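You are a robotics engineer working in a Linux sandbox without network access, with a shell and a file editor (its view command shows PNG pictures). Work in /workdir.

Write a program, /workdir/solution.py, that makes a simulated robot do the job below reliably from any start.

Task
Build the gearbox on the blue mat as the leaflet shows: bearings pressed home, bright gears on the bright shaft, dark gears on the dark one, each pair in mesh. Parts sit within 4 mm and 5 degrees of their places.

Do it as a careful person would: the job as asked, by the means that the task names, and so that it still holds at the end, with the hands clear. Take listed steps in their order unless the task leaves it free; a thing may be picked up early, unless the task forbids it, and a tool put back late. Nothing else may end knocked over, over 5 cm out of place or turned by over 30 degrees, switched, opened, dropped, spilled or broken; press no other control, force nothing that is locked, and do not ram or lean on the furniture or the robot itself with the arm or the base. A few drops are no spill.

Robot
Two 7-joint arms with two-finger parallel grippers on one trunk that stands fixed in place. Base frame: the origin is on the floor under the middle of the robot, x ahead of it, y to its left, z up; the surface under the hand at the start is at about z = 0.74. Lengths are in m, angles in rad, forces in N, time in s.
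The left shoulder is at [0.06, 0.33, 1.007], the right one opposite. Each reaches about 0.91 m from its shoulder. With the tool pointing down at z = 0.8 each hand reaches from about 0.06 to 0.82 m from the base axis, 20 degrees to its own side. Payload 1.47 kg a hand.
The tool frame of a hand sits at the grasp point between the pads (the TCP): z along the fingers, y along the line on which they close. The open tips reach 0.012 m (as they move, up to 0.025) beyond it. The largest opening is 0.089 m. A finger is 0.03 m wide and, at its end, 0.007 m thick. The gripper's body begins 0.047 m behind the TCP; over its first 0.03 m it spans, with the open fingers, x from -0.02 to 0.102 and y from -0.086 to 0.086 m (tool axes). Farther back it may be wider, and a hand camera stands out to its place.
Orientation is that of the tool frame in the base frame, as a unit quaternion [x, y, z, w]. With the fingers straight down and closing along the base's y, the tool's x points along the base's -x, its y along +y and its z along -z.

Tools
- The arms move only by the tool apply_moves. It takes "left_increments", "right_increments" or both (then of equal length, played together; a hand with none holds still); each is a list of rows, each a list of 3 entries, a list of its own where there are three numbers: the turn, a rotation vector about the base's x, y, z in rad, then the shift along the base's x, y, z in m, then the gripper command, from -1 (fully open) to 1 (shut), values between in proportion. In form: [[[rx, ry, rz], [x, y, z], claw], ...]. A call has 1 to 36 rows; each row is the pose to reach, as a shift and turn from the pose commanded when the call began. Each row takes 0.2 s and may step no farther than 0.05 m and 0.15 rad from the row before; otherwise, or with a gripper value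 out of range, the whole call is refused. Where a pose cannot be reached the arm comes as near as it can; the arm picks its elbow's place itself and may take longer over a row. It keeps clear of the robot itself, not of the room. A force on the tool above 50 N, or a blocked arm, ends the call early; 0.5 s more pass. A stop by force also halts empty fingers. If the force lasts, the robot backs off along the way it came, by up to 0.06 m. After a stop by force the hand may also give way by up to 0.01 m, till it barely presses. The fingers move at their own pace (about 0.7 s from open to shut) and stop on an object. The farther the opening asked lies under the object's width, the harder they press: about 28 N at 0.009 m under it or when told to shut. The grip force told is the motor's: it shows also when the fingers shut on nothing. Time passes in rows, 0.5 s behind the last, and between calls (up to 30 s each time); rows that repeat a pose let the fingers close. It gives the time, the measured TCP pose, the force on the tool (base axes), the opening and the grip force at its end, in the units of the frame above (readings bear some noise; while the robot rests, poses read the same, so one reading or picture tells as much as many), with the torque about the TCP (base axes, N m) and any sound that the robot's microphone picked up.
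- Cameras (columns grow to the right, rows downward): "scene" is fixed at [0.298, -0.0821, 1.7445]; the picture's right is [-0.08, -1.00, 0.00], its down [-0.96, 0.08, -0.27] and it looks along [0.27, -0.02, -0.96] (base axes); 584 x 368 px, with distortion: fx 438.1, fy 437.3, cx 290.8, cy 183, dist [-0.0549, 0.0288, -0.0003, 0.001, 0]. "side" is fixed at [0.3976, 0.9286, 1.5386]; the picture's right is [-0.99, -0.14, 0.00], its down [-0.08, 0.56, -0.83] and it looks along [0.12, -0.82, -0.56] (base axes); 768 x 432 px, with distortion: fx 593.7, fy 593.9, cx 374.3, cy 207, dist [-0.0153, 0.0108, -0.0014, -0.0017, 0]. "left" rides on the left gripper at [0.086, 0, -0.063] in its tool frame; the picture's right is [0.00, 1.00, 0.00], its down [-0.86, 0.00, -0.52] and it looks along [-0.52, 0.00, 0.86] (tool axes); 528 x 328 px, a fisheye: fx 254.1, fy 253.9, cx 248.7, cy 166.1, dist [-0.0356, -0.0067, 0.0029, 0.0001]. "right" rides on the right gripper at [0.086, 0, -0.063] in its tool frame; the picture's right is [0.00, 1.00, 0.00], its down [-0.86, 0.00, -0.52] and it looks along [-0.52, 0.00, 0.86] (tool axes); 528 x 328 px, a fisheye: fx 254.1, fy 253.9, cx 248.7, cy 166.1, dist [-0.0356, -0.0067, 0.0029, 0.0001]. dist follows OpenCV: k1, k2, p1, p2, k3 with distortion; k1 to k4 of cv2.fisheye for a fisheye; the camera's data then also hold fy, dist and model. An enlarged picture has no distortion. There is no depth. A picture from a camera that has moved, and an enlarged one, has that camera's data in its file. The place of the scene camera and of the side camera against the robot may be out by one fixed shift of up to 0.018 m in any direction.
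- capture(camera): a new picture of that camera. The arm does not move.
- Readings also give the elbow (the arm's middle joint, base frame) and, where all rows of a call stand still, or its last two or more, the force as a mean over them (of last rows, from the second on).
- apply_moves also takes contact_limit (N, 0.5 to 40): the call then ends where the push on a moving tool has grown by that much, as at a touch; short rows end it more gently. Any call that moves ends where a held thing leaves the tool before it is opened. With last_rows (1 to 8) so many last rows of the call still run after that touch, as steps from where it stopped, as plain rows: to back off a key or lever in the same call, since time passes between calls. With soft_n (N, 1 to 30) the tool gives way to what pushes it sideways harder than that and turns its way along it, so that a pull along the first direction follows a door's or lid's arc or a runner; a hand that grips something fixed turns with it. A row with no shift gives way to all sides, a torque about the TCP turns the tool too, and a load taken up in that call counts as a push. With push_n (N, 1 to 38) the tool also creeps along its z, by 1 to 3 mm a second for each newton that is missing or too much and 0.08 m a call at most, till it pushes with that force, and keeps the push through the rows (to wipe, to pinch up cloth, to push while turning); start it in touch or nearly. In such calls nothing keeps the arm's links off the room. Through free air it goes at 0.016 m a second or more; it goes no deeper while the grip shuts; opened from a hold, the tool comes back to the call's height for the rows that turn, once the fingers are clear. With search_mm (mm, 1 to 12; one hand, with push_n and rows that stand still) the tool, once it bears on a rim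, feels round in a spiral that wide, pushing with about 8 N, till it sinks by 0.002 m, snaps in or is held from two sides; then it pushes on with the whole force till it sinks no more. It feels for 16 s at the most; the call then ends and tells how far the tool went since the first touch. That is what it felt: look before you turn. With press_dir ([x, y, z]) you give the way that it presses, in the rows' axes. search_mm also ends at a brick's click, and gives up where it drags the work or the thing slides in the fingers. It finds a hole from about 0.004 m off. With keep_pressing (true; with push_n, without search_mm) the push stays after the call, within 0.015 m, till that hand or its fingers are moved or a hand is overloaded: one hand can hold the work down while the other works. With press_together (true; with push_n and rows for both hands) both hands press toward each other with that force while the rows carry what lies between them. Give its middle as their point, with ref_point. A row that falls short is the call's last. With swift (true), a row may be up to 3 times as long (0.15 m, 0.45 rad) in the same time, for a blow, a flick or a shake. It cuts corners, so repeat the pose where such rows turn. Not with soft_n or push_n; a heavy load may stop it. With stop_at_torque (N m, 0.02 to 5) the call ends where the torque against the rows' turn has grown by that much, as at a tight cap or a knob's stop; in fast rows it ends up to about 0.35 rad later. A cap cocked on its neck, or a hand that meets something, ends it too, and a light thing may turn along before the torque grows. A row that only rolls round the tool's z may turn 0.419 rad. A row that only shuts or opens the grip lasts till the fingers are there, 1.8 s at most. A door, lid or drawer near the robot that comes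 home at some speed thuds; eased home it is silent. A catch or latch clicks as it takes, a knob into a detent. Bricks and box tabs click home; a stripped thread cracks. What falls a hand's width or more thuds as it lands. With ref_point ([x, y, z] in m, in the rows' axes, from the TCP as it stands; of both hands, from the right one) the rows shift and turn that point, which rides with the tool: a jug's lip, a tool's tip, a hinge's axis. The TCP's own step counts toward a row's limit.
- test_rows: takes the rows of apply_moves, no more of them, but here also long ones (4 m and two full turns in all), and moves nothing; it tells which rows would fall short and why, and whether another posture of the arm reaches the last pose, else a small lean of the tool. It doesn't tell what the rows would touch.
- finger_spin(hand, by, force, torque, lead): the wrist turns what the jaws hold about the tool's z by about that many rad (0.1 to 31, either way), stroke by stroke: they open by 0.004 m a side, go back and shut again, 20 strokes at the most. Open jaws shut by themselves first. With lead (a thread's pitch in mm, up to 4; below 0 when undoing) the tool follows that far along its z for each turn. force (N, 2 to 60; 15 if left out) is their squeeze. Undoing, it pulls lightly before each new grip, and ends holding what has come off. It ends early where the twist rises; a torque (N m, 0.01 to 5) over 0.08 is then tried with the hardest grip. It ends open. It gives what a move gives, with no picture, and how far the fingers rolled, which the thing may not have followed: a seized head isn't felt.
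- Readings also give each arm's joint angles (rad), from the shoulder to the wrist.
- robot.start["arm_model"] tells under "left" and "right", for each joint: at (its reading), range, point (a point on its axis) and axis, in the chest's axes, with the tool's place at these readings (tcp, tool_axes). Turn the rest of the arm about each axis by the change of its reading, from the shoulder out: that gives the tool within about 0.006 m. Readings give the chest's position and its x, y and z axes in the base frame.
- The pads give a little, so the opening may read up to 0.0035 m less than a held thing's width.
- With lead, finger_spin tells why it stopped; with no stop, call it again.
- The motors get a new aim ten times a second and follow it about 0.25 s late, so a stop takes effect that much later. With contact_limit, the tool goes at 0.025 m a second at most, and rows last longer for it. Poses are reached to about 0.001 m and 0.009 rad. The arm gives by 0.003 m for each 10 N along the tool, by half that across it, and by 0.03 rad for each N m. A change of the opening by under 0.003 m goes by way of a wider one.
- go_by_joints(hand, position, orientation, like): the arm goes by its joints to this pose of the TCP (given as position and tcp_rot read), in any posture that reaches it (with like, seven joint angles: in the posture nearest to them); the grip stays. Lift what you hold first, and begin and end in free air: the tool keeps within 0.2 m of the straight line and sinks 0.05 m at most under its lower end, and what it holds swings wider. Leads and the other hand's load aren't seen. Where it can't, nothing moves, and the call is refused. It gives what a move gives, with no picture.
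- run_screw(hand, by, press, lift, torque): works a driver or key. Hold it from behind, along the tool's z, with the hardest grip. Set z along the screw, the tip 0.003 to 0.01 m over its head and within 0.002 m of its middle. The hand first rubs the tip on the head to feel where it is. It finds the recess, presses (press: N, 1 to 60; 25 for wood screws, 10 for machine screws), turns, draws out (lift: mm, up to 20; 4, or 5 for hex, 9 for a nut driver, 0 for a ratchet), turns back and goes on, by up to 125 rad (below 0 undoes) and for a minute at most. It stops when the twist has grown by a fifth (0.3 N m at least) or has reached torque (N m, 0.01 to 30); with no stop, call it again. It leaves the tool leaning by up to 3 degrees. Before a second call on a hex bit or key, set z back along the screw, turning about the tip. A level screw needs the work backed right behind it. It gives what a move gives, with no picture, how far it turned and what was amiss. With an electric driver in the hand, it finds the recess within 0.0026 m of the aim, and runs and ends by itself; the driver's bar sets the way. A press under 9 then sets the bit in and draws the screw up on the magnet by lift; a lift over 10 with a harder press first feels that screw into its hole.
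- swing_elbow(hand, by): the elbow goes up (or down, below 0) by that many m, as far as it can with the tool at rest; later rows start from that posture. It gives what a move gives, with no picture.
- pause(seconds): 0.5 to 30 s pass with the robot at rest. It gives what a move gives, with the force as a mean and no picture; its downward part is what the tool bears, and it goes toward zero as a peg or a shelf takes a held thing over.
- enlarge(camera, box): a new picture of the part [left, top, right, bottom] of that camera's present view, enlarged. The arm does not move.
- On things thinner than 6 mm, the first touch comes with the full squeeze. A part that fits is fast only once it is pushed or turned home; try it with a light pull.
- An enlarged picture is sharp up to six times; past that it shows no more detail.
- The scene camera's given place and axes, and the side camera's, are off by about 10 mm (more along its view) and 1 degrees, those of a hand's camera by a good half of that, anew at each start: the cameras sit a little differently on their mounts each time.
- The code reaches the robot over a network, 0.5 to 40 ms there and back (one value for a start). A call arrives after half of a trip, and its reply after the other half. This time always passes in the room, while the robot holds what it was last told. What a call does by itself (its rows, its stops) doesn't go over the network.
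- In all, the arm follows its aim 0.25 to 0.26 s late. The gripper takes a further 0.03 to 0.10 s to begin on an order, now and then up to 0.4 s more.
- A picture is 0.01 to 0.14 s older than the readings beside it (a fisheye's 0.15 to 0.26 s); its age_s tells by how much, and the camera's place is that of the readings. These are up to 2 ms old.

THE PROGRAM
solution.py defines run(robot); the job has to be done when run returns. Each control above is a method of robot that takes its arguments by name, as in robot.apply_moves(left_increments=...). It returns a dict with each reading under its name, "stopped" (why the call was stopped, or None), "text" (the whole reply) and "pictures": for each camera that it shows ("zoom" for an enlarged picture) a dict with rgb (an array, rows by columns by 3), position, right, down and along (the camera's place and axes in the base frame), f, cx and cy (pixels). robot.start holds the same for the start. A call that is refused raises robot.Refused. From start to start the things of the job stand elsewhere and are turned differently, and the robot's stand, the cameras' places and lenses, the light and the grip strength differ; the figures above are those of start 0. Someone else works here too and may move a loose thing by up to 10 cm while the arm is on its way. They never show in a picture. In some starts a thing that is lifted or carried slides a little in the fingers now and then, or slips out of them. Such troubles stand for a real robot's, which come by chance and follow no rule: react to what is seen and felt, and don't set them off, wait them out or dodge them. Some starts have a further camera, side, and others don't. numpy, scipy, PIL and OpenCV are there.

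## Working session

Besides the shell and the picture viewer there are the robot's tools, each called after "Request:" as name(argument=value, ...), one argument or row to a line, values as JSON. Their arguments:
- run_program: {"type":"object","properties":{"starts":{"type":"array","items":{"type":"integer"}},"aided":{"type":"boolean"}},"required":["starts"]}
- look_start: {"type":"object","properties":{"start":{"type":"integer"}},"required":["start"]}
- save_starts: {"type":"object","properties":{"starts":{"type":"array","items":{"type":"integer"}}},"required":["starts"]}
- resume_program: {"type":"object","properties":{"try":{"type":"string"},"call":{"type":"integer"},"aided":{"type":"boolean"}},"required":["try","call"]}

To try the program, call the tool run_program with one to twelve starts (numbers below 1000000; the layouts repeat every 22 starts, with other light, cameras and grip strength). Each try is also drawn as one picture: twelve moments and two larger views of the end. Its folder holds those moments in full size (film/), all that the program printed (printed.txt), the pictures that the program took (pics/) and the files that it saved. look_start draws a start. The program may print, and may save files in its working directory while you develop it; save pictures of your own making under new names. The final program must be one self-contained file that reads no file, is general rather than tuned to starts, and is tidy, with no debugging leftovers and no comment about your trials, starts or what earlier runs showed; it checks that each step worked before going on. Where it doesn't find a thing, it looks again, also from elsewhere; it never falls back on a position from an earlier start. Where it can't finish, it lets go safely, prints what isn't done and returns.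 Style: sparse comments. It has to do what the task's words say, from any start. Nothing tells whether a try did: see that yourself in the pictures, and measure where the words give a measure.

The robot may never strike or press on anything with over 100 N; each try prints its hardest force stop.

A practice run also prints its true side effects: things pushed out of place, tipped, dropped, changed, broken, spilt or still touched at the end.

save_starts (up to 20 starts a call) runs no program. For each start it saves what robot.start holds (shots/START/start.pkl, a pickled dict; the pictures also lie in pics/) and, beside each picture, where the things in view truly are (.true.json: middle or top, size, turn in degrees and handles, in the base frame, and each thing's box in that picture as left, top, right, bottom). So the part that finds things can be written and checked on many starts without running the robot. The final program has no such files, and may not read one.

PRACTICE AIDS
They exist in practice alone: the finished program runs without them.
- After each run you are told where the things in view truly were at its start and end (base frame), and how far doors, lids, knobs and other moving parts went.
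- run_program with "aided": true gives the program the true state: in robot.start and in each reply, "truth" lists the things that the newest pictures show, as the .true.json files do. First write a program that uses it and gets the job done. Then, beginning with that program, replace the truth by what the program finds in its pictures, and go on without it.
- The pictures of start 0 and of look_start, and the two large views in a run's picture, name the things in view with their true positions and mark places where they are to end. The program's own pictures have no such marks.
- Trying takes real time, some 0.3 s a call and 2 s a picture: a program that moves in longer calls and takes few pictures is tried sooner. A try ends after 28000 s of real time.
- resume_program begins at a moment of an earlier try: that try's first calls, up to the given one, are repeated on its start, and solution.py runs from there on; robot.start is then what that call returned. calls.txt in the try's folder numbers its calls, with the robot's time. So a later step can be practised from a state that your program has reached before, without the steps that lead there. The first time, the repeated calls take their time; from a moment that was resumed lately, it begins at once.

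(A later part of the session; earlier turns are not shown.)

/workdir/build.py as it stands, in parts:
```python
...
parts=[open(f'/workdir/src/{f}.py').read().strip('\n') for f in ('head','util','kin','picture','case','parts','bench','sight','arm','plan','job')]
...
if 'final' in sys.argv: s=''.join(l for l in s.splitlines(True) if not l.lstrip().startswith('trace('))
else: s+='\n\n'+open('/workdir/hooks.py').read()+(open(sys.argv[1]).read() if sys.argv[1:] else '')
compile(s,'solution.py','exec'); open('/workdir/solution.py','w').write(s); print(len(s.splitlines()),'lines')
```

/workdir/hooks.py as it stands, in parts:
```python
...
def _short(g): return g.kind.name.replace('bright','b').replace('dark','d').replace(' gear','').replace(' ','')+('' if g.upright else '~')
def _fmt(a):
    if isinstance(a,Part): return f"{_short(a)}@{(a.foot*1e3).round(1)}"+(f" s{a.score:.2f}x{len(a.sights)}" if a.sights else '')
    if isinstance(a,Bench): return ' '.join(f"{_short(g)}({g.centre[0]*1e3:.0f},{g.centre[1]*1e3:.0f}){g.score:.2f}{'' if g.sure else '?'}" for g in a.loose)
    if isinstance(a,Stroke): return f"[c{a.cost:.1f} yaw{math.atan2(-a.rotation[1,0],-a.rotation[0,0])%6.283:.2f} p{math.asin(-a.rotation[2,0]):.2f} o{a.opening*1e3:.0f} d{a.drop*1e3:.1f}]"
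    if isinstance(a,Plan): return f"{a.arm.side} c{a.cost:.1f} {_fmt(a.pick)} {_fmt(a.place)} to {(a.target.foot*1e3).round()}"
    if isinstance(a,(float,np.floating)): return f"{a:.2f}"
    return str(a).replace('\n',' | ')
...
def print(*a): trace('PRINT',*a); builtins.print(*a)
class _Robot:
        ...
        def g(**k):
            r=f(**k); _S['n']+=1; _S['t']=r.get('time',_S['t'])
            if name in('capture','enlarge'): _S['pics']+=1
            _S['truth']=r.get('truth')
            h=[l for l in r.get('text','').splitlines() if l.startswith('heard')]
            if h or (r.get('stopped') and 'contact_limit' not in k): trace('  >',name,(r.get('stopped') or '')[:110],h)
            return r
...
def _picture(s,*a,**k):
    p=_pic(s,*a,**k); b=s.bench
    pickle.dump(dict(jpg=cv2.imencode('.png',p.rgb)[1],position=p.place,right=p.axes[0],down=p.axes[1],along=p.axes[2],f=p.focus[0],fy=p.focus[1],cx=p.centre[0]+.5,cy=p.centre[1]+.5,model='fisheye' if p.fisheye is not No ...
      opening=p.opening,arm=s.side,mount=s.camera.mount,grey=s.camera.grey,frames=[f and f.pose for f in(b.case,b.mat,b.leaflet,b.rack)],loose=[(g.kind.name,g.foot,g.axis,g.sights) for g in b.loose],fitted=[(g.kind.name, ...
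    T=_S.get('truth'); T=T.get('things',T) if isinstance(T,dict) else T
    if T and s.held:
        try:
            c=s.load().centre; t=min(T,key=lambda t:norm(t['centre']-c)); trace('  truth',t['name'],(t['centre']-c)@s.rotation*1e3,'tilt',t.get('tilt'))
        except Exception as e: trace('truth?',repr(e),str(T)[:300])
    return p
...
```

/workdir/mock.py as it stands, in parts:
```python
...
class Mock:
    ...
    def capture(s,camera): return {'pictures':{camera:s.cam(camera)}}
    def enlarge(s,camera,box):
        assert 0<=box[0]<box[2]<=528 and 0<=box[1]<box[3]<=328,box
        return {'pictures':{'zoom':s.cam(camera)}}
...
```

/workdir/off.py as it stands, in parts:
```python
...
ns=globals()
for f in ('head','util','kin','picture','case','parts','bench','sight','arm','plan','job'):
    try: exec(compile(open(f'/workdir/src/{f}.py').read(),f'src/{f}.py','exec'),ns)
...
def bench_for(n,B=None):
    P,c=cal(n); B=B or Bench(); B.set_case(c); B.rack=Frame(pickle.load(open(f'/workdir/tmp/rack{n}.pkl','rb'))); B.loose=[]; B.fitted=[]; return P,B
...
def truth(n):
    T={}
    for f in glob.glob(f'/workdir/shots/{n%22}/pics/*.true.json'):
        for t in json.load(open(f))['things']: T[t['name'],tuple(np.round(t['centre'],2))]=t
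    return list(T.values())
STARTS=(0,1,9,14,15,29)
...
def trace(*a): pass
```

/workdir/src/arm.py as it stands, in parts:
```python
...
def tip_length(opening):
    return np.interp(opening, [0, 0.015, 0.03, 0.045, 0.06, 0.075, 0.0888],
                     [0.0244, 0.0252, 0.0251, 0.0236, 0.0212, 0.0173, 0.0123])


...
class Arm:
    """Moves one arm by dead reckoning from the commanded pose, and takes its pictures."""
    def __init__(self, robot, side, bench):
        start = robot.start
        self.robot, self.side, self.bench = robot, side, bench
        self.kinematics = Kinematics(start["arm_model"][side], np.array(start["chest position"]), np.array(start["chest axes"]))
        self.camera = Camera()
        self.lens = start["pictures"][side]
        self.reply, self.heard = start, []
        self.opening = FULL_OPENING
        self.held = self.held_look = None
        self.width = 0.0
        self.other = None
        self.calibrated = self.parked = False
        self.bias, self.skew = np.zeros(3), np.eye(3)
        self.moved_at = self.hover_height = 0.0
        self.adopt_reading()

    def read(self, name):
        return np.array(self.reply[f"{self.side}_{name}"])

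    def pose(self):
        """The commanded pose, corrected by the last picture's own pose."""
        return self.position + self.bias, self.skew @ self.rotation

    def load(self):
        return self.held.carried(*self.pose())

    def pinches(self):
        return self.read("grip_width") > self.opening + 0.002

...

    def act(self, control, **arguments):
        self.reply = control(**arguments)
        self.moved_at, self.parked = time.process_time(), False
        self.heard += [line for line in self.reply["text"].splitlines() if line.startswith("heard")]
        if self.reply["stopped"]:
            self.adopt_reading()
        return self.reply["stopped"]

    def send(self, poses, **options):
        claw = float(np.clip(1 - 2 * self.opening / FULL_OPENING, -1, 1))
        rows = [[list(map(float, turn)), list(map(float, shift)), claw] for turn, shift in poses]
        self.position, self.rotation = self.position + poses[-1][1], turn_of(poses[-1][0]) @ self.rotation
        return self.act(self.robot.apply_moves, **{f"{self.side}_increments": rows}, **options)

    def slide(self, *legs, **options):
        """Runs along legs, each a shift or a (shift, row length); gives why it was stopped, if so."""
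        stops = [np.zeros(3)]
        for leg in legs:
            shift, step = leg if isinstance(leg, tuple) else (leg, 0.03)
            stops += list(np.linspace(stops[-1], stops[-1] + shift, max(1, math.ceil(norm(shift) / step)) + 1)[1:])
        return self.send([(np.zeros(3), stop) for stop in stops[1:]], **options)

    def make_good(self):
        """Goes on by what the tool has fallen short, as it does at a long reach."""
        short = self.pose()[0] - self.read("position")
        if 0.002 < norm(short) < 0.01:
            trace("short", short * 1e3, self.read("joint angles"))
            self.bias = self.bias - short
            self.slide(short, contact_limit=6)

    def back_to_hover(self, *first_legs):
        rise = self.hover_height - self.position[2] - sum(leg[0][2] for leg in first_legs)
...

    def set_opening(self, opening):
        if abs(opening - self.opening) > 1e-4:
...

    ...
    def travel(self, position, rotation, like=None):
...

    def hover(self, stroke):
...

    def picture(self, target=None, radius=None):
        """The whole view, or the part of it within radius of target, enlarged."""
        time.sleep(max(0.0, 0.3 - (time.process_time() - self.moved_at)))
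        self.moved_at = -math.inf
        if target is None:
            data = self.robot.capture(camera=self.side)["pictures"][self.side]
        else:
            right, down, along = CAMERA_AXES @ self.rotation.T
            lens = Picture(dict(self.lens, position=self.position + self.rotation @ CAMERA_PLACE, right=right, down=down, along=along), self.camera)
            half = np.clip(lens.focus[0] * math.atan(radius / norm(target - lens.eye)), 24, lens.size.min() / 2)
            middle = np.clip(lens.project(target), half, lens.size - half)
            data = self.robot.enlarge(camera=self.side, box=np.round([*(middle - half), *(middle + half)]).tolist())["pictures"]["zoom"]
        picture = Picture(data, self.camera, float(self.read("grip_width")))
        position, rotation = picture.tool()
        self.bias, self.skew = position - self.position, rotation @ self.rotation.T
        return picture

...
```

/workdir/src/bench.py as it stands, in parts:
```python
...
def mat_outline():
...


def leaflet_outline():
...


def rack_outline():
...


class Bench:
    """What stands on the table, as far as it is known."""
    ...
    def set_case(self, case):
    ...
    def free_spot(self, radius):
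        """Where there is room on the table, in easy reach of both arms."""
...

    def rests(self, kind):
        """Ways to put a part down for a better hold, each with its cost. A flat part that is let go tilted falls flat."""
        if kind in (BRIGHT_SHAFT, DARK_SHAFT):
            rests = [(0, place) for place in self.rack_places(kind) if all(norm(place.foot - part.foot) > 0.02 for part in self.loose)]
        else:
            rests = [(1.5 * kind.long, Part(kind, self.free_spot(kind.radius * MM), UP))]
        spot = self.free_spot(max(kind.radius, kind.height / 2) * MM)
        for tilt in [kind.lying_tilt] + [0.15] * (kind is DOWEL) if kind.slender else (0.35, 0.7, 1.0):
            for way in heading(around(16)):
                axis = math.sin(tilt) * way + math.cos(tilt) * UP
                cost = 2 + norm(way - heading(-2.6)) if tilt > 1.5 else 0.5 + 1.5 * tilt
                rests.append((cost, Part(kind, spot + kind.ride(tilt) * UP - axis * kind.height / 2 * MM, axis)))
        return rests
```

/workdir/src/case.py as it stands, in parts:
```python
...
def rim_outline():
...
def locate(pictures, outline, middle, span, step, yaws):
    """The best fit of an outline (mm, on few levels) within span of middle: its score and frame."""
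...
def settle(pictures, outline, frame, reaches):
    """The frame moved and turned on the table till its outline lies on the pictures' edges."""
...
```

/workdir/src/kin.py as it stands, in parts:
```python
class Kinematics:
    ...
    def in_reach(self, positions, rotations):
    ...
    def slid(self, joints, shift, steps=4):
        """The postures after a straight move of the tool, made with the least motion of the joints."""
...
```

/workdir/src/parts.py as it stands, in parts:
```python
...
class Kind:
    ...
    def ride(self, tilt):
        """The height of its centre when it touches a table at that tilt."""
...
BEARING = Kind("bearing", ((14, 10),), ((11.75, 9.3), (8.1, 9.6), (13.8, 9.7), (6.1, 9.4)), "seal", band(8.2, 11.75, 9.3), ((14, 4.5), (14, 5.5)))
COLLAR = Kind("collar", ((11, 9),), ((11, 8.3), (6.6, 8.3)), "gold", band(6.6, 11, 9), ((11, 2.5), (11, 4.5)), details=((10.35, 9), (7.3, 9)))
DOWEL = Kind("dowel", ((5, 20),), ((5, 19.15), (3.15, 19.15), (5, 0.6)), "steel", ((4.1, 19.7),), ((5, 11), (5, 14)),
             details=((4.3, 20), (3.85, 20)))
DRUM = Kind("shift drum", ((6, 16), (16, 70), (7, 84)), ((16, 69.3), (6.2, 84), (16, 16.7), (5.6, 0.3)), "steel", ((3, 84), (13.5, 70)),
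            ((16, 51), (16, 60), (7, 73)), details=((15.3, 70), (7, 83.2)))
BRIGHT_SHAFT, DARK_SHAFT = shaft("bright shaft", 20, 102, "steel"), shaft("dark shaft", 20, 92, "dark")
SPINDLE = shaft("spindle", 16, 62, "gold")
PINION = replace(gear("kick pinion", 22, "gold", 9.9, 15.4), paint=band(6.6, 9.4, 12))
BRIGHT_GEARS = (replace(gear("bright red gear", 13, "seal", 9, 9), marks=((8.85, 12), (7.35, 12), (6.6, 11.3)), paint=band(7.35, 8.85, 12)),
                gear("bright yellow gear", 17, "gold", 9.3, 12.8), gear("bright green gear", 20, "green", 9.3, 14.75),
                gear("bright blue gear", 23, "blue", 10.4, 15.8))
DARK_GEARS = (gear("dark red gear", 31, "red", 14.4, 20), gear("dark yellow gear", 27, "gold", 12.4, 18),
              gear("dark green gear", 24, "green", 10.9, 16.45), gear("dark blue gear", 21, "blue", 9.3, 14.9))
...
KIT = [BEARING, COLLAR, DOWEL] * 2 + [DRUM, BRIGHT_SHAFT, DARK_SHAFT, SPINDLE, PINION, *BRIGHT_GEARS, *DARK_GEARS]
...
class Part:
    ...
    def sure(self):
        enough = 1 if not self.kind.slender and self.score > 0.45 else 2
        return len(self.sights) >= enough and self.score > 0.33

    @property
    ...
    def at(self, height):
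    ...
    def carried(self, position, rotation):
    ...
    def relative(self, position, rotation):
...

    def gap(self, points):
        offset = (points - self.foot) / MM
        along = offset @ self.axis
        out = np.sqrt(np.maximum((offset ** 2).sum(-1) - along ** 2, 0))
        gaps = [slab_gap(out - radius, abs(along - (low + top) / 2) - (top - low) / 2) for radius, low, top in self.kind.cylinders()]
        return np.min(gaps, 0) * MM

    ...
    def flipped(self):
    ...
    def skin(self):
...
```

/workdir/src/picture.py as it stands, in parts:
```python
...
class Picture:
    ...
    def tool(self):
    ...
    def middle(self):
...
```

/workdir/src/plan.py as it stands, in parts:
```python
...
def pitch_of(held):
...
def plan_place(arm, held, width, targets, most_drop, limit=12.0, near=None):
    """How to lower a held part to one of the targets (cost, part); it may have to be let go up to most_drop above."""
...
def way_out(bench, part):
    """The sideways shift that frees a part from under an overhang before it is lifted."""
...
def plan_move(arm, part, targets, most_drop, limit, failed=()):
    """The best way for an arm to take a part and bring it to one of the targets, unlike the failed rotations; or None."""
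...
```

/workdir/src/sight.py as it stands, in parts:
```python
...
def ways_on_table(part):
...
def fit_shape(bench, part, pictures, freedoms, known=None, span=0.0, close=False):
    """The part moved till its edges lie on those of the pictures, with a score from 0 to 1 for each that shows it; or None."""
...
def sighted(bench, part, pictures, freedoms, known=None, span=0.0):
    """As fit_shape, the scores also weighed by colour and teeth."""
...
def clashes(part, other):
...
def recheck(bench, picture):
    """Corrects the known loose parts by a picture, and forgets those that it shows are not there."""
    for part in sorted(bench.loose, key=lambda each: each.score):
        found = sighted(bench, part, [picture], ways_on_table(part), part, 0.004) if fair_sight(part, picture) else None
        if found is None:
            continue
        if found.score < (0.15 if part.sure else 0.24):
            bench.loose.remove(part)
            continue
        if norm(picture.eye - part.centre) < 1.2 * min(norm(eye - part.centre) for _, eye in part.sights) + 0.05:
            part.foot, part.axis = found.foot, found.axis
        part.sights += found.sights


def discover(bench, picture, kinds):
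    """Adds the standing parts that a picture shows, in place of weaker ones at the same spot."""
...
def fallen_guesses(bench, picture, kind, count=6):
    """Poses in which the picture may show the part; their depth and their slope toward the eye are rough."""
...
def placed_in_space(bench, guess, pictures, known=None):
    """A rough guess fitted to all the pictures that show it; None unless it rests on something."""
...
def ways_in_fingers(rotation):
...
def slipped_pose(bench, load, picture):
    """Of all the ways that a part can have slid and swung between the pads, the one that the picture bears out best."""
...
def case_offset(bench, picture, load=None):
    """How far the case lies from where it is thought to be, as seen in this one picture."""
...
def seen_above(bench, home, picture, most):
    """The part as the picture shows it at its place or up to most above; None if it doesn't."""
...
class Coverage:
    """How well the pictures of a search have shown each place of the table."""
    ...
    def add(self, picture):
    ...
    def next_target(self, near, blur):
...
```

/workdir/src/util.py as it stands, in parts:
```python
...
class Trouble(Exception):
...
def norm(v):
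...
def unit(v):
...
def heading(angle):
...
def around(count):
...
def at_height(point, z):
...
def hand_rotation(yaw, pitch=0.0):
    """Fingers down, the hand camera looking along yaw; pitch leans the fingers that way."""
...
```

```bash
cd /workdir && python - <<'E'
p='/workdir/src/bench.py'; s=open(p).read()
i=s.index('    def rests(self')
s=s[:i]+'''    def rests(self, kind):
        """Ways to put a part down for a better hold, each with its cost. Let go at a tilt, it settles by itself."""
        rests = [(1.5 * kind.long, Part(kind, self.free_spot(kind.radius * MM), UP))]
        spot = self.free_spot(max(kind.radius, kind.height / 2) * MM)
        tilts = [(0.15, 3 if kind.long else 0.6), (0.6, 7), (1.1, 6), (kind.lying_tilt, 2)] if kind.slender else [(0.35, 1), (0.7, 1.5), (1.0, 2)]
        for (tilt, cost), way in itertools.product(tilts, heading(around(12))):
            axis = math.sin(tilt) * way + math.cos(tilt) * UP
            part = Part(kind, spot + kind.ride(tilt) * UP - axis * kind.height / 2 * MM, axis)
            rests.append((cost + (tilt > 1.5) * norm(way - heading(-2.6)), part))
        return rests
'''
open(p,'w').write(s)
p='/workdir/src/parts.py'; s=open(p).read()
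s=s.replace("        return len(self.sights) >= enough and self.score > 0.33\n","        return not self.upright or (len(self.sights) >= enough and self.score > 0.33)\n")
s=s.replace('''    def gap(self, points):
        offset =''','''    def differs(self, other):
        return norm(self.centre - other.centre) > 0.0015 or norm(self.axis - other.axis) > (0.02 if self.kind.long else 0.04)

    def gap(self, points):
        offset =''')
open(p,'w').write(s)
p='/workdir/src/sight.py'; s=open(p).read()
s=s.replace('''    """Corrects the known loose parts by a picture, and forgets those that it shows are not there."""
    for part in sorted(bench.loose, key=lambda each: each.score):
''','''    """Corrects the known standing parts by a picture, and forgets those that it shows are not there."""
    for part in sorted((each for each in bench.loose if each.upright), key=lambda each: each.score):
''')
open(p,'w').write(s)
p='/workdir/src/arm.py'; s=open(p).read()
s=s.replace("self.reply, self.heard = start, []","self.reply, self.heard = start, \"\"")
s=s.replace('''    def act(self, control, **arguments):
        self.reply = control(**arguments)
        self.moved_at, self.parked = time.process_time(), False
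        self.heard += [line for line in self.reply["text"].splitlines() if line.startswith("heard")]
''','''    def call(self, control, **arguments):
        reply = control(**arguments)
        self.heard += " ".join(line for line in reply["text"].splitlines() if line.startswith("heard"))
        return reply

    def act(self, control, **arguments):
        self.reply = self.call(control, **arguments)
        self.moved_at, self.parked = time.process_time(), False
''')
s=s.replace("self.robot.capture(camera=self.side)","self.call(self.robot.capture, camera=self.side)")
s=s.replace('''            data = self.robot.enlarge(camera=self.side, box=np.round([*(middle - half), *(middle + half)]).tolist())["pictures"]["zoom"]''','''            box = np.round([*(middle - half), *(middle + half)]).tolist()
            data = self.call(self.robot.enlarge, camera=self.side, box=box)["pictures"]["zoom"]''')
open(p,'w').write(s)
p='/workdir/hooks.py'; s=open(p).read()
s=s.replace('''{_fmt(a.place)} to {(a.target.foot*1e3).round()}"''','''{_fmt(a.place)} held{(a.pick.held.foot*1e3).round()} p{pitch_of(a.pick.held):.2f} out{(a.way_out[:2]*1e3).round()} to {(a.place.target.foot*1e3).round()} t{math.acos(a.place.target.axis[2]):.2f}"''')
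s=s.replace('''f"{_short(a)}@{(a.foot*1e3).round(1)}"+''','''f"{_short(a)}@{(a.centre*1e3).round(1)}"+('' if a.axis[2]>0.999 else f"ax{a.axis}")+''')
s=s.replace('''trace('  truth',t['name'],(t['centre']-c)@s.rotation*1e3,'tilt',t.get('tilt'))''','''
            if norm(t['centre']-c)<0.03: trace('  truth',t['name'],(t['centre']-c)@s.rotation*1e3,'tilt',t.get('tilt'))''').replace("norm(t['centre']-c)); \n","norm(t['centre']-c))\n")
open(p,'w').write(s)
for p in ('build.py','off.py'):
    s=open(p).read().replace("'plan','job'","'plan','scout','job'"); open(p,'w').write(s)
E
cat > src/scout.py <<'E'
PARKS = {"left": (np.array([0.3, 0.45, 1.05]), hand_rotation(1.0)), "right": (np.array([0.36, -0.27, 1.03]), hand_rotation(3.5))}
OVERVIEWS = ((0.5, -0.25, 6.0), (0.5, 0.05, 0.2), (0.4, -0.1, 0.3), (0.55, -0.1, 3.0), (0.5, -0.2, 1.6))


class Scout:
    """Finds the things on the bench with the hand cameras, and keeps track of them."""

    def __init__(self, robot):
        self.bench = Bench()
        self.right, self.left = Arm(robot, "right", self.bench), Arm(robot, "left", self.bench)
        self.right.other, self.left.other = self.left, self.right
        self.wanted = list(KIT)
        self.recent = []  # pictures that the next search can start from
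        self.lost, self.last_seen = set(), {}
        self.failures = []  # the part and the hand's rotation of each grip that failed
        self.examined = None

    def park(self, arm):
        if not arm.parked:
            arm.travel(*PARKS[arm.side])
            arm.parked = True

    def use(self, arm):
        self.park(arm.other)
        if not arm.calibrated:
            self.calibrate(arm)
        return arm

    def calibrate(self, arm):
        bench, pictures = self.bench, []
        arm.set_opening(0.0)
        for _ in range(8):
            picture = arm.view(bench.case.spot((15, -2), RIM + 3), 0.13, 0.28, [each.eye for each in pictures])
            pictures += [picture] if picture else []
            if len(pictures) >= (4 if arm is self.right else 3):
                case, fits = calibrate(pictures, bench.case)
                trace("calibrated", arm.side, case.pose * 1e3, fits, arm.camera.mount * 1e3)
                pictures = [each for each, count in zip(pictures, fits) if count >= 6]
                if len(pictures) == len(fits):
                    arm.calibrated = True
                    if arm is self.right:
                        bench.set_case(case)
                        self.recent = pictures
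                    return
        raise Trouble(f"the {arm.side} camera could not be matched to the case")

    def survey(self):
        bench, arm, pictures, best = self.bench, self.right, [], (0, None)
        self.park(self.left)
        arm.set_opening(0.0)
        for x, y, yaw in OVERVIEWS:
            arm.travel(np.array([x, y, 1.12]), hand_rotation(yaw, 0.1))
            pictures.append(arm.picture())
            if best[0] < 0.35:
                best = max(best, locate(pictures[-1:], rim_outline(), np.array([0.62, -0.1, TABLE]), 0.4, 0.002, around(90)), key=lambda fit: fit[0])
            if len(pictures) > 1 and best[0] > 0.35:
                break
        if best[0] < 0.25:
            raise Trouble("the case was not found")
        bench.set_case(best[1])
        self.calibrate(arm)
        bench.mat = settle(pictures, mat_outline(), bench.mat, (6, 4, 2))
        bench.leaflet = settle(pictures, leaflet_outline(), bench.leaflet, (8, 5, 3, 2))
        score, rack = locate(pictures, rack_outline(), bench.mat.pose, 0.4, 0.002, around(90))
        bench.rack = settle(pictures, rack_outline(), rack, (2, 1.5))
        picture = arm.view(bench.rack.spot((0, 0), 28), 0.14, 0.36)
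        if picture:
            bench.rack = settle([picture], rack_outline(), bench.rack, (6, 3, 2))
            self.recent.append(picture)
        trace("bench", best[0], score, (bench.mat.pose - bench.case.pose) * 1e3, (bench.leaflet.pose - bench.case.pose) * 1e3, bench.rack.pose * 1e3)
        for picture in self.recent:
            self.observe(picture)
        self.search(self.wanted, most_views=30)
        self.lost.clear()
        bench.surveyed = True

    def failed_at(self, part):
        return [rotation for other, rotation in self.failures if other.kind == part.kind and norm(other.centre - part.centre) < 0.008]

    def usable(self, kind):
        return [part for part in self.bench.loose if part.kind == kind and part.sure and len(self.failed_at(part)) < 4]

    def missing(self, kinds):
        return [kind for kind in dict.fromkeys(kinds) if len(self.usable(kind)) < kinds.count(kind)]

    def lose(self, part):
        self.bench.loose = [other for other in self.bench.loose if other is not part]
        self.lost.add(part.kind)
        self.last_seen[part.kind] = part.centre

    def observe(self, picture):
        before = [part for part in self.bench.loose if part.sure]
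        recheck(self.bench, picture)
        discover(self.bench, picture, list(dict.fromkeys(self.wanted)))
        for part in before:
            if part not in self.bench.loose:
                self.lose(part)
        trace("loose", self.bench)

    def look(self, target, radius, distance, unlike=(), without=None):
        """A picture of target from whichever hand gets there, or None."""
        arms = (self.right, self.left) if self.right.kinematics.in_reach(target, hand_rotation(around(16), 0.6)).any() else (self.left, self.right)
        for arm, farther in itertools.product(arms, (0, 0.07)):
            if arm.kinematics.in_reach(target + (distance - 0.1) * UP, hand_rotation(around(16), 0.5)).any():
                picture = self.use(arm).view(target, radius, distance + farther, unlike, without)
                if picture:
                    return picture
        return None

    def look_at(self, part):
        unlike = [] if part.sure else [eye for _, eye in part.sights]
        return self.look(part.at(part.kind.height * (0.6 if part.kind.long else 1) + 1), 0.095, 0.23 + 0.0004 * part.kind.height, unlike, part)

    def examine(self, part):
        """The part's pose in space by close pictures from several sides; None if they don't bear it out."""
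        pictures = []
        for _ in range(3):
            picture = self.look(part.centre, 0.045 + 0.0004 * part.kind.height, 0.22, [each.eye for each in pictures], part)
            pictures += [picture] if picture else []
        fits = [sighted(self.bench, part, pictures, ways_on_table(part), part, 0.003), placed_in_space(self.bench, part, pictures, part)]
        self.examined = max(filter(None, fits), key=lambda fit: fit.score + 0.03 * (fit.axis[2] == 1), default=None)
        trace("examined", part, "->", *fits)
        return self.examined

    def take_in(self, part):
        self.bench.loose = [other for other in self.bench.loose if not clashes(part, other)] + [part]

    def search(self, kinds, focus=None, most_views=20):
        """Looks over the table, first round focus, till all of these kinds are found, standing or fallen."""
        bench, coverage = self.bench, Coverage(self.bench, focus)
        doubted, combed, suspects, rejected = [], [], [], []
        for picture in self.recent:
            coverage.add(picture)
        self.recent = []
        for view in range(most_views):
            lacking = self.missing(kinds)
            if not lacking:
                return True
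            wide = focus is None and coverage.open_share > 0.08
            doubts = [part for part in bench.loose if part.kind in lacking and not part.sure and doubted.count(part) < 2]
            trace("search", view, coverage.open_share, [kind.name for kind in lacking], len(doubts))
            if focus is not None and view < 2:
                picture = self.look(at_height(focus, TABLE + 0.02), 0.16, 0.31, [each.eye for each in coverage.pictures[-1:]])
            elif doubts and (focus is not None or coverage.open_share < 0.2 or len(doubts) >= len(lacking)):
                doubted.append(max(doubts, key=lambda part: part.score))
                picture = self.look_at(doubted[-1])
            elif not wide and (suspect := self.next_suspect(lacking, coverage, combed, suspects)):
                found = self.examine(suspect)
                if found and found.score > 0.33:
                    self.take_in(found)
                elif found:
                    rejected.append(found)
                continue
            else:
                target = coverage.next_target(self.right.position, 3.5 if wide else 2)
                unlike = [each.eye for each in coverage.pictures if norm(each.middle() - target) < 0.1]
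                picture = self.look(target, 0.2 if wide else 0.14, 0.37 if wide else 0.3, unlike)
            if picture:
                self.observe(picture)
                coverage.add(picture)
        for part in sorted(rejected, key=lambda each: -each.score):
            if part.kind in self.missing(kinds) and part.score > 0.2 and not self.failed_at(part):
                self.take_in(part)
        return not self.missing(kinds)

    def next_suspect(self, kinds, coverage, combed, suspects):
        """The likeliest fallen part in the pictures that has not been examined; suspects holds [part, examined]."""
        bench = self.bench
        bench.loose = [part for part in bench.loose if part.sure]

        def best():
            fresh = [entry for entry in suspects if entry[0].kind in kinds and not any(done and clashes(entry[0], other) for other, done in suspects)]
            return max(fresh, key=lambda entry: entry[0].score, default=None)

        for picture in reversed(coverage.pictures):
            if picture not in combed and (best() is None or best()[0].score < 0.35):
                combed.append(picture)
                pictures = [picture] + [each for each in reversed(coverage.pictures) if each is not picture]
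                fits = [placed_in_space(bench, guess, pictures) for kind in kinds for guess in fallen_guesses(bench, picture, kind)]
                suspects += [[fit, False] for fit in fits if fit]
                trace("combed", *sorted(filter(None, fits), key=lambda fit: -fit.score)[:3])
        entry = best()
        if entry is None or entry[0].score < (0.26 if coverage.open_share > 0.1 else 0.17):
            return None
        entry[1] = True
        return entry[0]

    def find_lost(self):
        """Finds again what has gone from its spot, so that the hands keep clear of it."""
        for kind in [kind for kind in dict.fromkeys(self.wanted) if kind in self.lost]:
            self.search([kind] * self.wanted.count(kind), self.last_seen[kind], 12)
        self.lost.clear()

    def fresh_part(self, kind, near):
        """A part of that kind, just looked at."""
        for _ in range(6):
            if not self.usable(kind) and not self.search([kind], self.last_seen.get(kind)):
                raise Trouble("it was not found")
            part = min(self.usable(kind), key=lambda each: norm(each.foot - near) - each.score / 2 + len(self.failed_at(each)) - each.upright)
            if part is self.examined:
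                return part
            if part.axis[2] == 1 and (picture := self.look_at(part)):
                self.observe(picture)
                self.recent = [picture]
            if part not in self.bench.loose:
                continue
            if part.axis[2] == 1 and not self.failed_at(part) and (kind.slender or part.sights[-1][0] > 0.5):
                return part
            found = self.examine(part)
            if found and found.score > 0.2:
                self.bench.loose[self.bench.loose.index(part)] = found
                return found
            self.lose(part)
        raise Trouble("it did not stay where it was seen")
E
cat > src/job.py <<'E'
@dataclass(frozen=True)
class Step:
    """One part's place in mm: its foot when home, where it enters, and how far it may sink by itself."""
    kind: Kind
    place: tuple
    foot: float
    mouth: float
    drop: float


def gear_pair(level):
    return [Step(BRIGHT_GEARS[level], BRIGHT_SEAT, 45 + 12 * level, 124, 9), Step(DARK_GEARS[level], DARK_SEAT, 45 + 12 * level, 114, 9)]


STEPS = [Step(BEARING, BRIGHT_SEAT, 32, 38, 7.5), Step(BEARING, DARK_SEAT, 32, 38, 7.5),
         Step(BRIGHT_SHAFT, BRIGHT_SEAT, 22, 42, 3), Step(DARK_SHAFT, DARK_SEAT, 22, 42, 3), Step(SPINDLE, SPINDLE_HOLE, 22, 38, 6),
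         *gear_pair(0), Step(PINION, SPINDLE_HOLE, 45, 84, 9), *gear_pair(1), *gear_pair(2), *gear_pair(3),
         Step(COLLAR, BRIGHT_SEAT, 93, 124, 6), Step(COLLAR, DARK_SEAT, 93, 114, 6), Step(DRUM, DRUM_HOLE, 22, 38, 6),
         *(Step(DOWEL, hole, 45, RIM, 4.5) for hole in DOWEL_HOLES)]
PECKS = ((0, 0), (0, 0), (1, 0), (-1, 0), (0, 1), (0, -1), (2, 0), (-2, 0), (1, 1), (-1, -1), (1, -1), (-1, 1), (3, 0), (-3, 0))


def between_pads(part):
    """A part in the tool frame, centred and squared as the fingers hold it."""
    part = replace(part, foot=part.foot * [1, 0, 1], axis=unit(part.axis * [1, 0, 1]))
    return part.flipped() if part.axis[2] > 0 and not part.kind.long else part


class Job(Scout):
    def __init__(self, robot):
        super().__init__(robot)
        self.todo = list(STEPS)
        self.let_go = None  # where the last part left the fingers

    def home(self, step):
        return Part(step.kind, self.bench.case.spot(step.place, step.foot), UP)

    # ---- choosing how to move a part

    def relay(self, part, best=None):
        """The better of best and the plans that put the part down where it can be taken well."""
        rests = [(cost, rest) for cost, rest in self.bench.rests(part.kind)
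                 if norm(rest.centre - part.centre) > 0.02 or norm(rest.axis - part.axis) > 0.5]
        for arm, penalty in ((self.right, 2.0), (self.left, 3.0)):
            plan = plan_move(arm, part, rests, 0.003, (best.cost if best else 14.0) - penalty, self.failed_at(part))
            best = replace(plan, cost=plan.cost + penalty) if plan else best
        return best

    def plan(self, part, step):
        """Straight to its place if that can be done well, else by way of a rest; else a neighbour out of the way."""
        best = self.relay(part, plan_move(self.right, part, [(0, self.home(step))], step.drop * MM, 8.0, self.failed_at(part)))
        for other in sorted(self.bench.loose, key=lambda each: each.gap(part.skin()).min()):
            if best is None and other is not part and other.sure and other.gap(part.skin()).min() < 0.04:
                best = self.relay(other)
        return best

    # ---- taking and carrying

    def load_look(self, arm, guess, picture=None, freedom=1.0):
        """The held part as the hand's camera shows it, in the tool frame."""
        kind = guess.kind
        picture = picture or arm.picture(guess.carried(*arm.pose()).centre, 0.01 + max(0.0005 * kind.height, 0.001 * kind.radius))
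        position, rotation = picture.tool()
        fit = fit_shape(self.bench, guess.carried(position, rotation), [picture], freedom * ways_in_fingers(rotation), span=0.003 * freedom or 0, close=True)
        return (replace(fit.relative(position, rotation), sights=fit.sights) if fit else replace(guess, sights=((0, picture.eye),))), picture

    def pick(self, plan):
        arm, stroke, part = self.use(plan.arm), plan.pick, plan.part
        self.examined, self.recent = None, []
        arm.set_opening(stroke.opening)
        arm.hover(stroke)
        picture = arm.picture(part.centre, 0.03 + 0.0005 * part.kind.height)
        found = fit_shape(self.bench, part, [picture], ways_on_table(part), part, 0.004 * part.upright)
        trace("hover", found, found and (found.centre - part.centre) * 1e3)
        if found and found.score < (0.25 if part.upright else 0.1):
            self.failures.append((part, stroke.rotation))
            self.lose(part)
            raise Trouble("it is not where it was seen")
        moved = found.centre - part.centre if found and found.score > 0.25 else np.zeros(3)
        shift = stroke.position + moved - arm.pose()[0]
        trace("joints", arm.read("joint angles") - stroke.joints, arm.kinematics.slid(arm.read("joint angles")[None], shift)[0])
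        if arm.slide(at_height(shift, 0), shift[2] * UP, contact_limit=6) and arm.pose()[0][2] > stroke.position[2] + 0.0025:
            self.failures.append((part, stroke.rotation))
            raise Trouble("the fingers met something on the way down")
        arm.make_good()
        arm.set_opening(max(plan.width - 0.01, 0))
        width = float(arm.read("grip_width"))
        trace("gripped", width * 1e3, plan.width * 1e3, arm.read("ft_force"), arm.read("joint angles"))
        if not -0.0035 < width - plan.width < 0.002:
            arm.set_opening(stroke.opening)
            self.failures.append((part, stroke.rotation))
            raise Trouble("the fingers did not close on it")
        self.bench.loose.remove(part)
        arm.held, arm.width = stroke.held, plan.width
        arm.held_look, picture = self.load_look(arm, stroke.held)
        arm.held = between_pads(stroke.target.moved(moved).relative(*picture.tool()))
        trace("held", (arm.held.centre - stroke.held.centre) * 1e3, "look", arm.held_look.score, (arm.held_look.centre - arm.held.centre) * 1e3, math.degrees(pitch_of(arm.held_look) - pitch_of(arm.held)))
        if arm.back_to_hover((0.002 * UP, 0.002), (plan.way_out, 0.004), (0.004 * UP, 0.002)):
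            raise Trouble("it slipped in the fingers")

    def check_load(self, arm):
        """Corrects how the part sits in the fingers, by what has changed since it was gripped."""
        if not arm.pinches():
            raise Trouble("it slipped out of the fingers")
        before = arm.held_look
        now, picture = self.load_look(arm, before)
        same = self.load_look(arm, before, picture, 0)[0]
        trace("load", before.score, same.score, now.score, (now.centre - before.centre) * 1e3, math.degrees(pitch_of(now) - pitch_of(before)))
        if same.score > max(0.7 * before.score, now.score - 0.08, 0.3):
            return
        if now.score < max(0.9 * before.score, 0.4):
            rough = slipped_pose(self.bench, before.carried(*arm.pose()), arm.picture())
            other = rough and self.load_look(arm, rough.relative(*arm.pose()))[0]
            trace("slipped", rough, other and other.score, other and (other.centre - before.centre) * 1e3, other and math.degrees(pitch_of(other) - pitch_of(before)))
            now = other if other and other.score > now.score + 0.05 else now
        if now.score > max(same.score + 0.08, 0.25):
            slight = norm(now.axis - before.axis) < 0.15
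            arm.held = between_pads(arm.held.moved(now.centre - before.centre, np.cross(before.axis, now.axis)) if slight else now)
            arm.held_look = now

    def bring(self, arm, stroke, targets, most_drop):
        """Carries the part to above one of the targets, anew whenever it has shifted in the fingers."""
        for _ in range(4):
            if stroke is None or arm.held.differs(stroke.held):
                stroke = plan_place(arm, arm.held, arm.width, targets, most_drop, near=arm.rotation)
                trace("replanned", stroke, stroke and stroke.target)
                if stroke is None:
                    raise Trouble("it sits badly in the fingers")
            arm.hover(stroke)
            self.check_load(arm)
            if not arm.held.differs(stroke.held):
                return stroke
        raise Trouble("it does not stay put in the fingers")

    def lower(self, arm, goal, mouth, force):
        """Lowers the held part's foot to goal, slowly where it enters; gives how far it stopped short."""
        shift = goal - arm.load().foot
        free = float(np.clip(arm.load().foot[2] - mouth - 0.002, 0, max(-shift[2], 0)))
        slow = min(0.005, -shift[2] - free)
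        arm.slide(at_height(shift, 0), -free * UP, (-slow * UP, 0.001), (shift[2] + free + slow) * UP, contact_limit=force)
        trace("lowered", bool(arm.reply["stopped"]), (arm.load().foot[2] - goal[2]) * 1e3, arm.read("ft_force") @ arm.rotation, (arm.read("position") - arm.pose()[0]) * 1e3)
        if not arm.pinches():
            raise Trouble("it slipped out of the fingers")
        return arm.load().foot[2] - goal[2]

    def release(self, arm):
        self.let_go = arm.load()
        arm.set_opening(arm.width + RELEASE)
        arm.held = None
        arm.back_to_hover((0.004 * UP, 0.002))

    def put_down(self, arm, stroke=None):
        rests = self.bench.rests(arm.held.kind)
        rest = self.bring(arm, stroke, rests, 0.003 if stroke else 0.009).target
        self.lower(arm, rest.foot - 0.002 * UP, rest.foot[2] + 0.002, 3)
        self.release(arm)
        if rest.upright or not rest.kind.slender:
            rest = Part(rest.kind, at_height(rest.centre, self.bench.case.pose[2]), UP)
        self.bench.loose.append(replace(rest, sights=((0.5, rest.foot + UP),) * 2))

    # ---- fitting

    def insert(self, arm, stroke, step):
        """Lowers the held part into its place; where it lands on the edge, looks again and tries a little to the side."""
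        home, mouth = self.home(step), self.bench.case.spot(step.place, step.mouth)[2]
        stride = 0.0007 if step.kind is DOWEL else 0.0013 if step.kind.slender else 0.002
        arm.slide(min(mouth + 0.01 - arm.load().foot[2], 0) * UP, contact_limit=5)
        for ahead, aside in PECKS:
            picture = arm.picture(at_height(home.foot, max(mouth, home.foot[2] + 0.02)), 0.085)
            offset, closing = case_offset(self.bench, picture, arm.load()), arm.rotation[:, 1]
            goal = home.foot + offset + (stroke.drop or -0.0007) * UP + stride * (ahead * np.cross(closing, UP) + aside * closing)
            edge = mouth + offset[2]
            short = self.lower(arm, goal, edge, 3 if step.kind is DOWEL else 5)
            if short > 0.0025 and arm.load().foot[2] < edge - 0.002:
                if step.kind.teeth and short < 0.011:
                    self.twist(arm)
                short = self.lower(arm, at_height(arm.load().foot, goal[2]), math.inf, 8)
            if short < 0.0025 or arm.load().foot[2] < edge - 0.007:
                return True
            arm.slide(max(edge + 0.002 - arm.load().foot[2], 0.002) * UP)
            self.check_load(arm)
            if norm(arm.held.axis - stroke.held.axis) > 0.04:
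                break
        arm.back_to_hover()
        return False

    def twist(self, arm):
        """Turns a gear to and fro on its shaft, so that its teeth find their way between those of its mate."""
        swing = 0.5 * math.pi / arm.held.kind.teeth
        turns = [angle * swing * UP for angle in (0.5, 1, 0.5, 0, -0.5, -1, -0.5, 0)]
        arm.send([(turn, -0.0003 * row * UP) for row, turn in enumerate(turns, 1)], ref_point=(arm.load().foot - arm.pose()[0]).tolist())
        trace("twisted", arm.read("ft_force"))

    def press(self, part):
        """Presses a part down with the finger tips, astride the shaft if it is on one."""
        arm, top = self.use(self.right), part.at(part.kind.height)
        opening = 0.017 if part.kind.teeth or part.kind is COLLAR else 0.0
        tips = Part(DOWEL, np.array([0, 0, tip_length(opening) + 0.002]), -UP)
        stroke = plan_place(arm, tips, opening, [(0, Part(DOWEL, top, UP))], 0, near=arm.rotation)
        if stroke is None:
            raise Trouble("there is no room to press")
        arm.set_opening(opening)
        arm.hover(stroke)
        shift = stroke.position + case_offset(self.bench, arm.picture(top, 0.085)) - arm.pose()[0]
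        if not arm.slide(at_height(shift, 0), (shift[2] + 0.004) * UP, contact_limit=8):
            arm.slide((-(0.014 if opening == 0 else 0.02) * UP, 0.002), contact_limit=14)
        trace("pressed", (arm.read("position")[2] - stroke.position[2]) * 1e3, arm.read("ft_force"), arm.heard)
        arm.back_to_hover()

    def seated_part(self, step):
        """The step's part as seen at or over its place, from where the hand is or else from other sides; or None."""
        home, eyes, most = self.home(step), [], (step.mouth - step.foot + 1) * MM
        top = home.at(step.kind.height)
        for view in range(not self.right.hover_height, 4):
            picture = self.look(top, 0.09, 0.2, eyes) if view else self.right.picture(top, 0.085)
            if picture:
                eyes.append(picture.eye)
                if part := seen_above(self.bench, home, picture, most):
                    return part
        return None

    def seat(self, step):
        """Makes sure that a part which has been let go sits at its place, pressing it where needed."""
        home, snaps = self.home(step), self.right.heard.count("snap")
        for presses in range(4):
            part = self.seated_part(step)
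            if part is None:
                self.lose(home)
                raise Trouble("it is not at its place")
            high = part.foot[2] - home.foot[2]
            if high < 0.002 and (step.kind is not BEARING or self.right.heard.count("snap") > snaps or (presses > 1 and high < 0.001)):
                return
            if presses < 3:
                self.press(part)
        self.bench.loose.append(replace(part, sights=((0.6, part.foot + UP),) * 2))
        raise Trouble("it does not sit down")

    def secure_bearings(self):
        """Presses the bearings home again, through their shafts, if one has been heard to come loose."""
        for _ in range(2):
            heard = self.right.heard + self.left.heard
            bearings = [part for part in self.bench.fitted if part.kind is BEARING]
            if "pop" in heard and heard.count("snap") - heard.count("pop") < len(bearings):
                for bearing in bearings:
                    stack = [part for part in self.bench.fitted if norm((part.foot - bearing.foot)[:2]) < 0.001]
                    self.press(max(stack, key=lambda part: part.kind.height))

    def attempt(self, step):
        """Moves the step's part once: to its place (True), or to where it can be taken better."""
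        home, let_go, self.let_go = self.home(step), self.let_go, None
        if let_go is None or let_go.kind != step.kind or norm((let_go.centre - home.centre)[:2]) > 0.015:
            self.find_lost()
            part = self.fresh_part(step.kind, home.foot)
            plan = self.plan(part, step)
            trace("plan", part, plan)
            if plan is None:
                self.failures.append((part, np.zeros((3, 3))))
                raise Trouble("there is no room to take hold of it")
            self.pick(plan)
            arm, stroke = plan.arm, plan.place
            if stroke.target.differs(home):
                self.put_down(arm, stroke)
                return False
            for retry in (True, False):
                stroke = self.bring(arm, stroke, [(0, home)], step.drop * MM)
                if self.insert(arm, stroke, step):
                    break
                if not retry:
                    raise Trouble("it would not go in")
            self.release(arm)
        self.let_go = None
        self.seat(step)
        return True

    def free_hands(self):
        """Brings the hands clear and empty after a trouble."""
        for arm in (self.right, self.left):
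            for _ in range(4):
                try:
                    if arm.held is not None:
                        arm.slide(np.zeros(3))
                    if arm.held is not None and not arm.pinches():
                        self.let_go, arm.held = arm.load(), None
                        self.lose(self.let_go)
                    if arm.back_to_hover():
                        continue
                    if arm.held is not None:
                        self.check_load(arm)
                        self.put_down(arm)
                    break
                except Trouble as trouble:
                    print(f"While putting a part down: {trouble}.")
            if arm.held is not None:
                raise Trouble("a part could not be put down")

    def fit(self, step):
        self.wanted = [each.kind for each in self.todo]
        for attempt in range(10):
            trace("STEP", step.kind.name, attempt)
            try:
                if self.attempt(step):
                    self.bench.fitted.append(self.home(step))
                    return
            except Trouble as trouble:
                print(f"The {step.kind.name}: {trouble}.")
                self.free_hands()
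        raise Trouble(f"the {step.kind.name} could not be fitted")

    def build(self):
        self.survey()
        while self.todo:
            self.fit(self.todo[0])
            self.todo.pop(0)
            self.secure_bearings()


def run(robot):
    job = Job(robot)
    try:
        job.build()
        print("The gearbox is built.")
    except (Trouble, robot.Refused) as trouble:
        print(f"Stopped: {trouble}. Not fitted: {', '.join(step.kind.name for step in job.todo) or 'nothing'}.")
    try:
        job.free_hands()
        job.park(job.right)
        job.park(job.left)
    except (Trouble, robot.Refused) as trouble:
        print(f"The hands could not be withdrawn: {trouble}.")
E
python build.py
cat > tmp/t.py <<'E'
exec(open('/workdir/off.py').read())
B=Bench(); kinds=list(dict.fromkeys(KIT))
for n in [int(a) for a in sys.argv[1:]] or STARTS:
    P,B=bench_for(n,B); T=truth(n); ps=P['right','case']+P['right','tile']; t=time.time()
    for p in ps: recheck(B,p); discover(B,p,kinds)
    t1=time.time()
    def err(g):
        d=min(T,key=lambda x:norm(np.array(x['centre'])-g.centre)); e=norm((np.array(d['centre'])-g.centre)[:2])*1e3
        return '' if e<1.8 and d['name'].split()[-1]==g.kind.name.split()[-1] else f'({e:.0f})'
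    left=list(KIT); [left.remove(g.kind) for g in B.loose if g.kind in left]
    print(n,len(B.loose),round(t1-t),' '.join(f"{short(g)}:{g.score:.2f}x{len(g.sights)}{'' if g.sure else '?'}{err(g)}" for g in sorted(B.loose,key=lambda g:-g.score)),'missing',[k.name for k in left],flush=True)
    pickle.dump([(g.kind.name,g.foot,g.axis,g.score) for g in B.loose],open(f'/workdir/tmp/loose{n}.pkl','wb'))
E
PYTHONPATH=/workdir timeout 550 python tmp/t.py
```

```text
2167 linesTraceback (most recent call last):
  File "/workdir/tmp/t.py", line 1, in <module>
    exec(open('/workdir/off.py').read())
    ~~~~^^^^^^^^^^^^^^^^^^^^^^^^^^^^^^^^
  File "<string>", line 5, in <module>
  File "src/head.py", line 8, in <module>
    import cv2
ModuleNotFoundError: No module named 'cv2'
```

```bash
cd /workdir && echo $PYTHONPATH; sed -i '1i import sys; sys.path.insert(0,"/workdir")' tmp/t.py; timeout 550 python tmp/t.py
```

```text
0 17 23 kickpinion:0.95x1 dred:0.92x2 bblue:0.85x2 collar:0.85x5(3) collar:0.85x2 byellow:0.79x2 dgreen:0.78x2 dblue:0.78x2 dyellow:0.77x2 bearing:0.71x2(153) bgreen:0.70x2 dowel:0.61x4(2) bshaft:0.60x3(2) dshaft:0.59x2 spindle:0.56x1?(2) shiftdrum:0.54x2 bred:0.42x5 missing ['bearing', 'dowel']
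1 18 23 collar:0.96x6 collar:0.96x3 dyellow:0.92x2 dblue:0.91x2 bearing:0.88x2(65) bblue:0.88x2 dgreen:0.85x2 byellow:0.82x1 dred:0.79x2 bearing:0.78x1(139) dowel:0.71x2(69) bshaft:0.66x2 bgreen:0.65x2 dowel:0.65x2 shiftdrum:0.64x2 dshaft:0.62x2 bred:0.62x3 spindle:0.55x2 missing ['kick pinion']
9 18 22 kickpinion:0.98x1(83) collar:0.97x2 dyellow:0.97x2(2) collar:0.96x2 dred:0.93x1 dgreen:0.91x4 bearing:0.88x1(114) dblue:0.88x2 bearing:0.87x2(82) bblue:0.85x3 dowel:0.70x3 bgreen:0.68x1(2) bshaft:0.67x2 byellow:0.64x1 spindle:0.62x1? dowel:0.60x2 dshaft:0.60x2 bred:0.59x4 missing ['shift drum']
14 19 20 collar:0.96x2 bblue:0.92x1 collar:0.91x2 dblue:0.91x1 dgreen:0.90x2 bearing:0.90x5(128) kickpinion:0.88x2(108) dred:0.84x3 bearing:0.84x4(60) dyellow:0.83x2 bgreen:0.74x3 dowel:0.69x4 dowel:0.68x5 byellow:0.68x3 bshaft:0.65x3 shiftdrum:0.65x2 dshaft:0.61x2 spindle:0.59x2 bred:0.52x1 missing []
15 19 23 collar:0.95x6(2) dyellow:0.95x2(2) collar:0.92x6 kickpinion:0.88x5 dblue:0.86x2(2) bblue:0.85x2 dgreen:0.84x2 byellow:0.79x2 bearing:0.78x2(134) dred:0.77x1 bearing:0.75x3(138) dowel:0.70x6(53) bgreen:0.67x2(4) dowel:0.66x6 shiftdrum:0.62x1? spindle:0.59x2 dshaft:0.51x1? bred:0.49x7 dowel:0.30x2?(68) missing ['bright shaft']
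29 19 21 collar:0.94x5(3) collar:0.92x2 dyellow:0.91x2(3) dblue:0.86x1(3) bblue:0.85x2 kickpinion:0.85x1(98) dgreen:0.84x4(3) bearing:0.83x4(60) dowel:0.70x5(2) byellow:0.69x1 spindle:0.68x3(3) dowel:0.65x2 bshaft:0.64x2(2) dred:0.60x1 dshaft:0.59x2 bgreen:0.52x2 bred:0.51x1 shiftdrum:0.50x2 dowel:0.36x1?(161) missing ['bearing']
```

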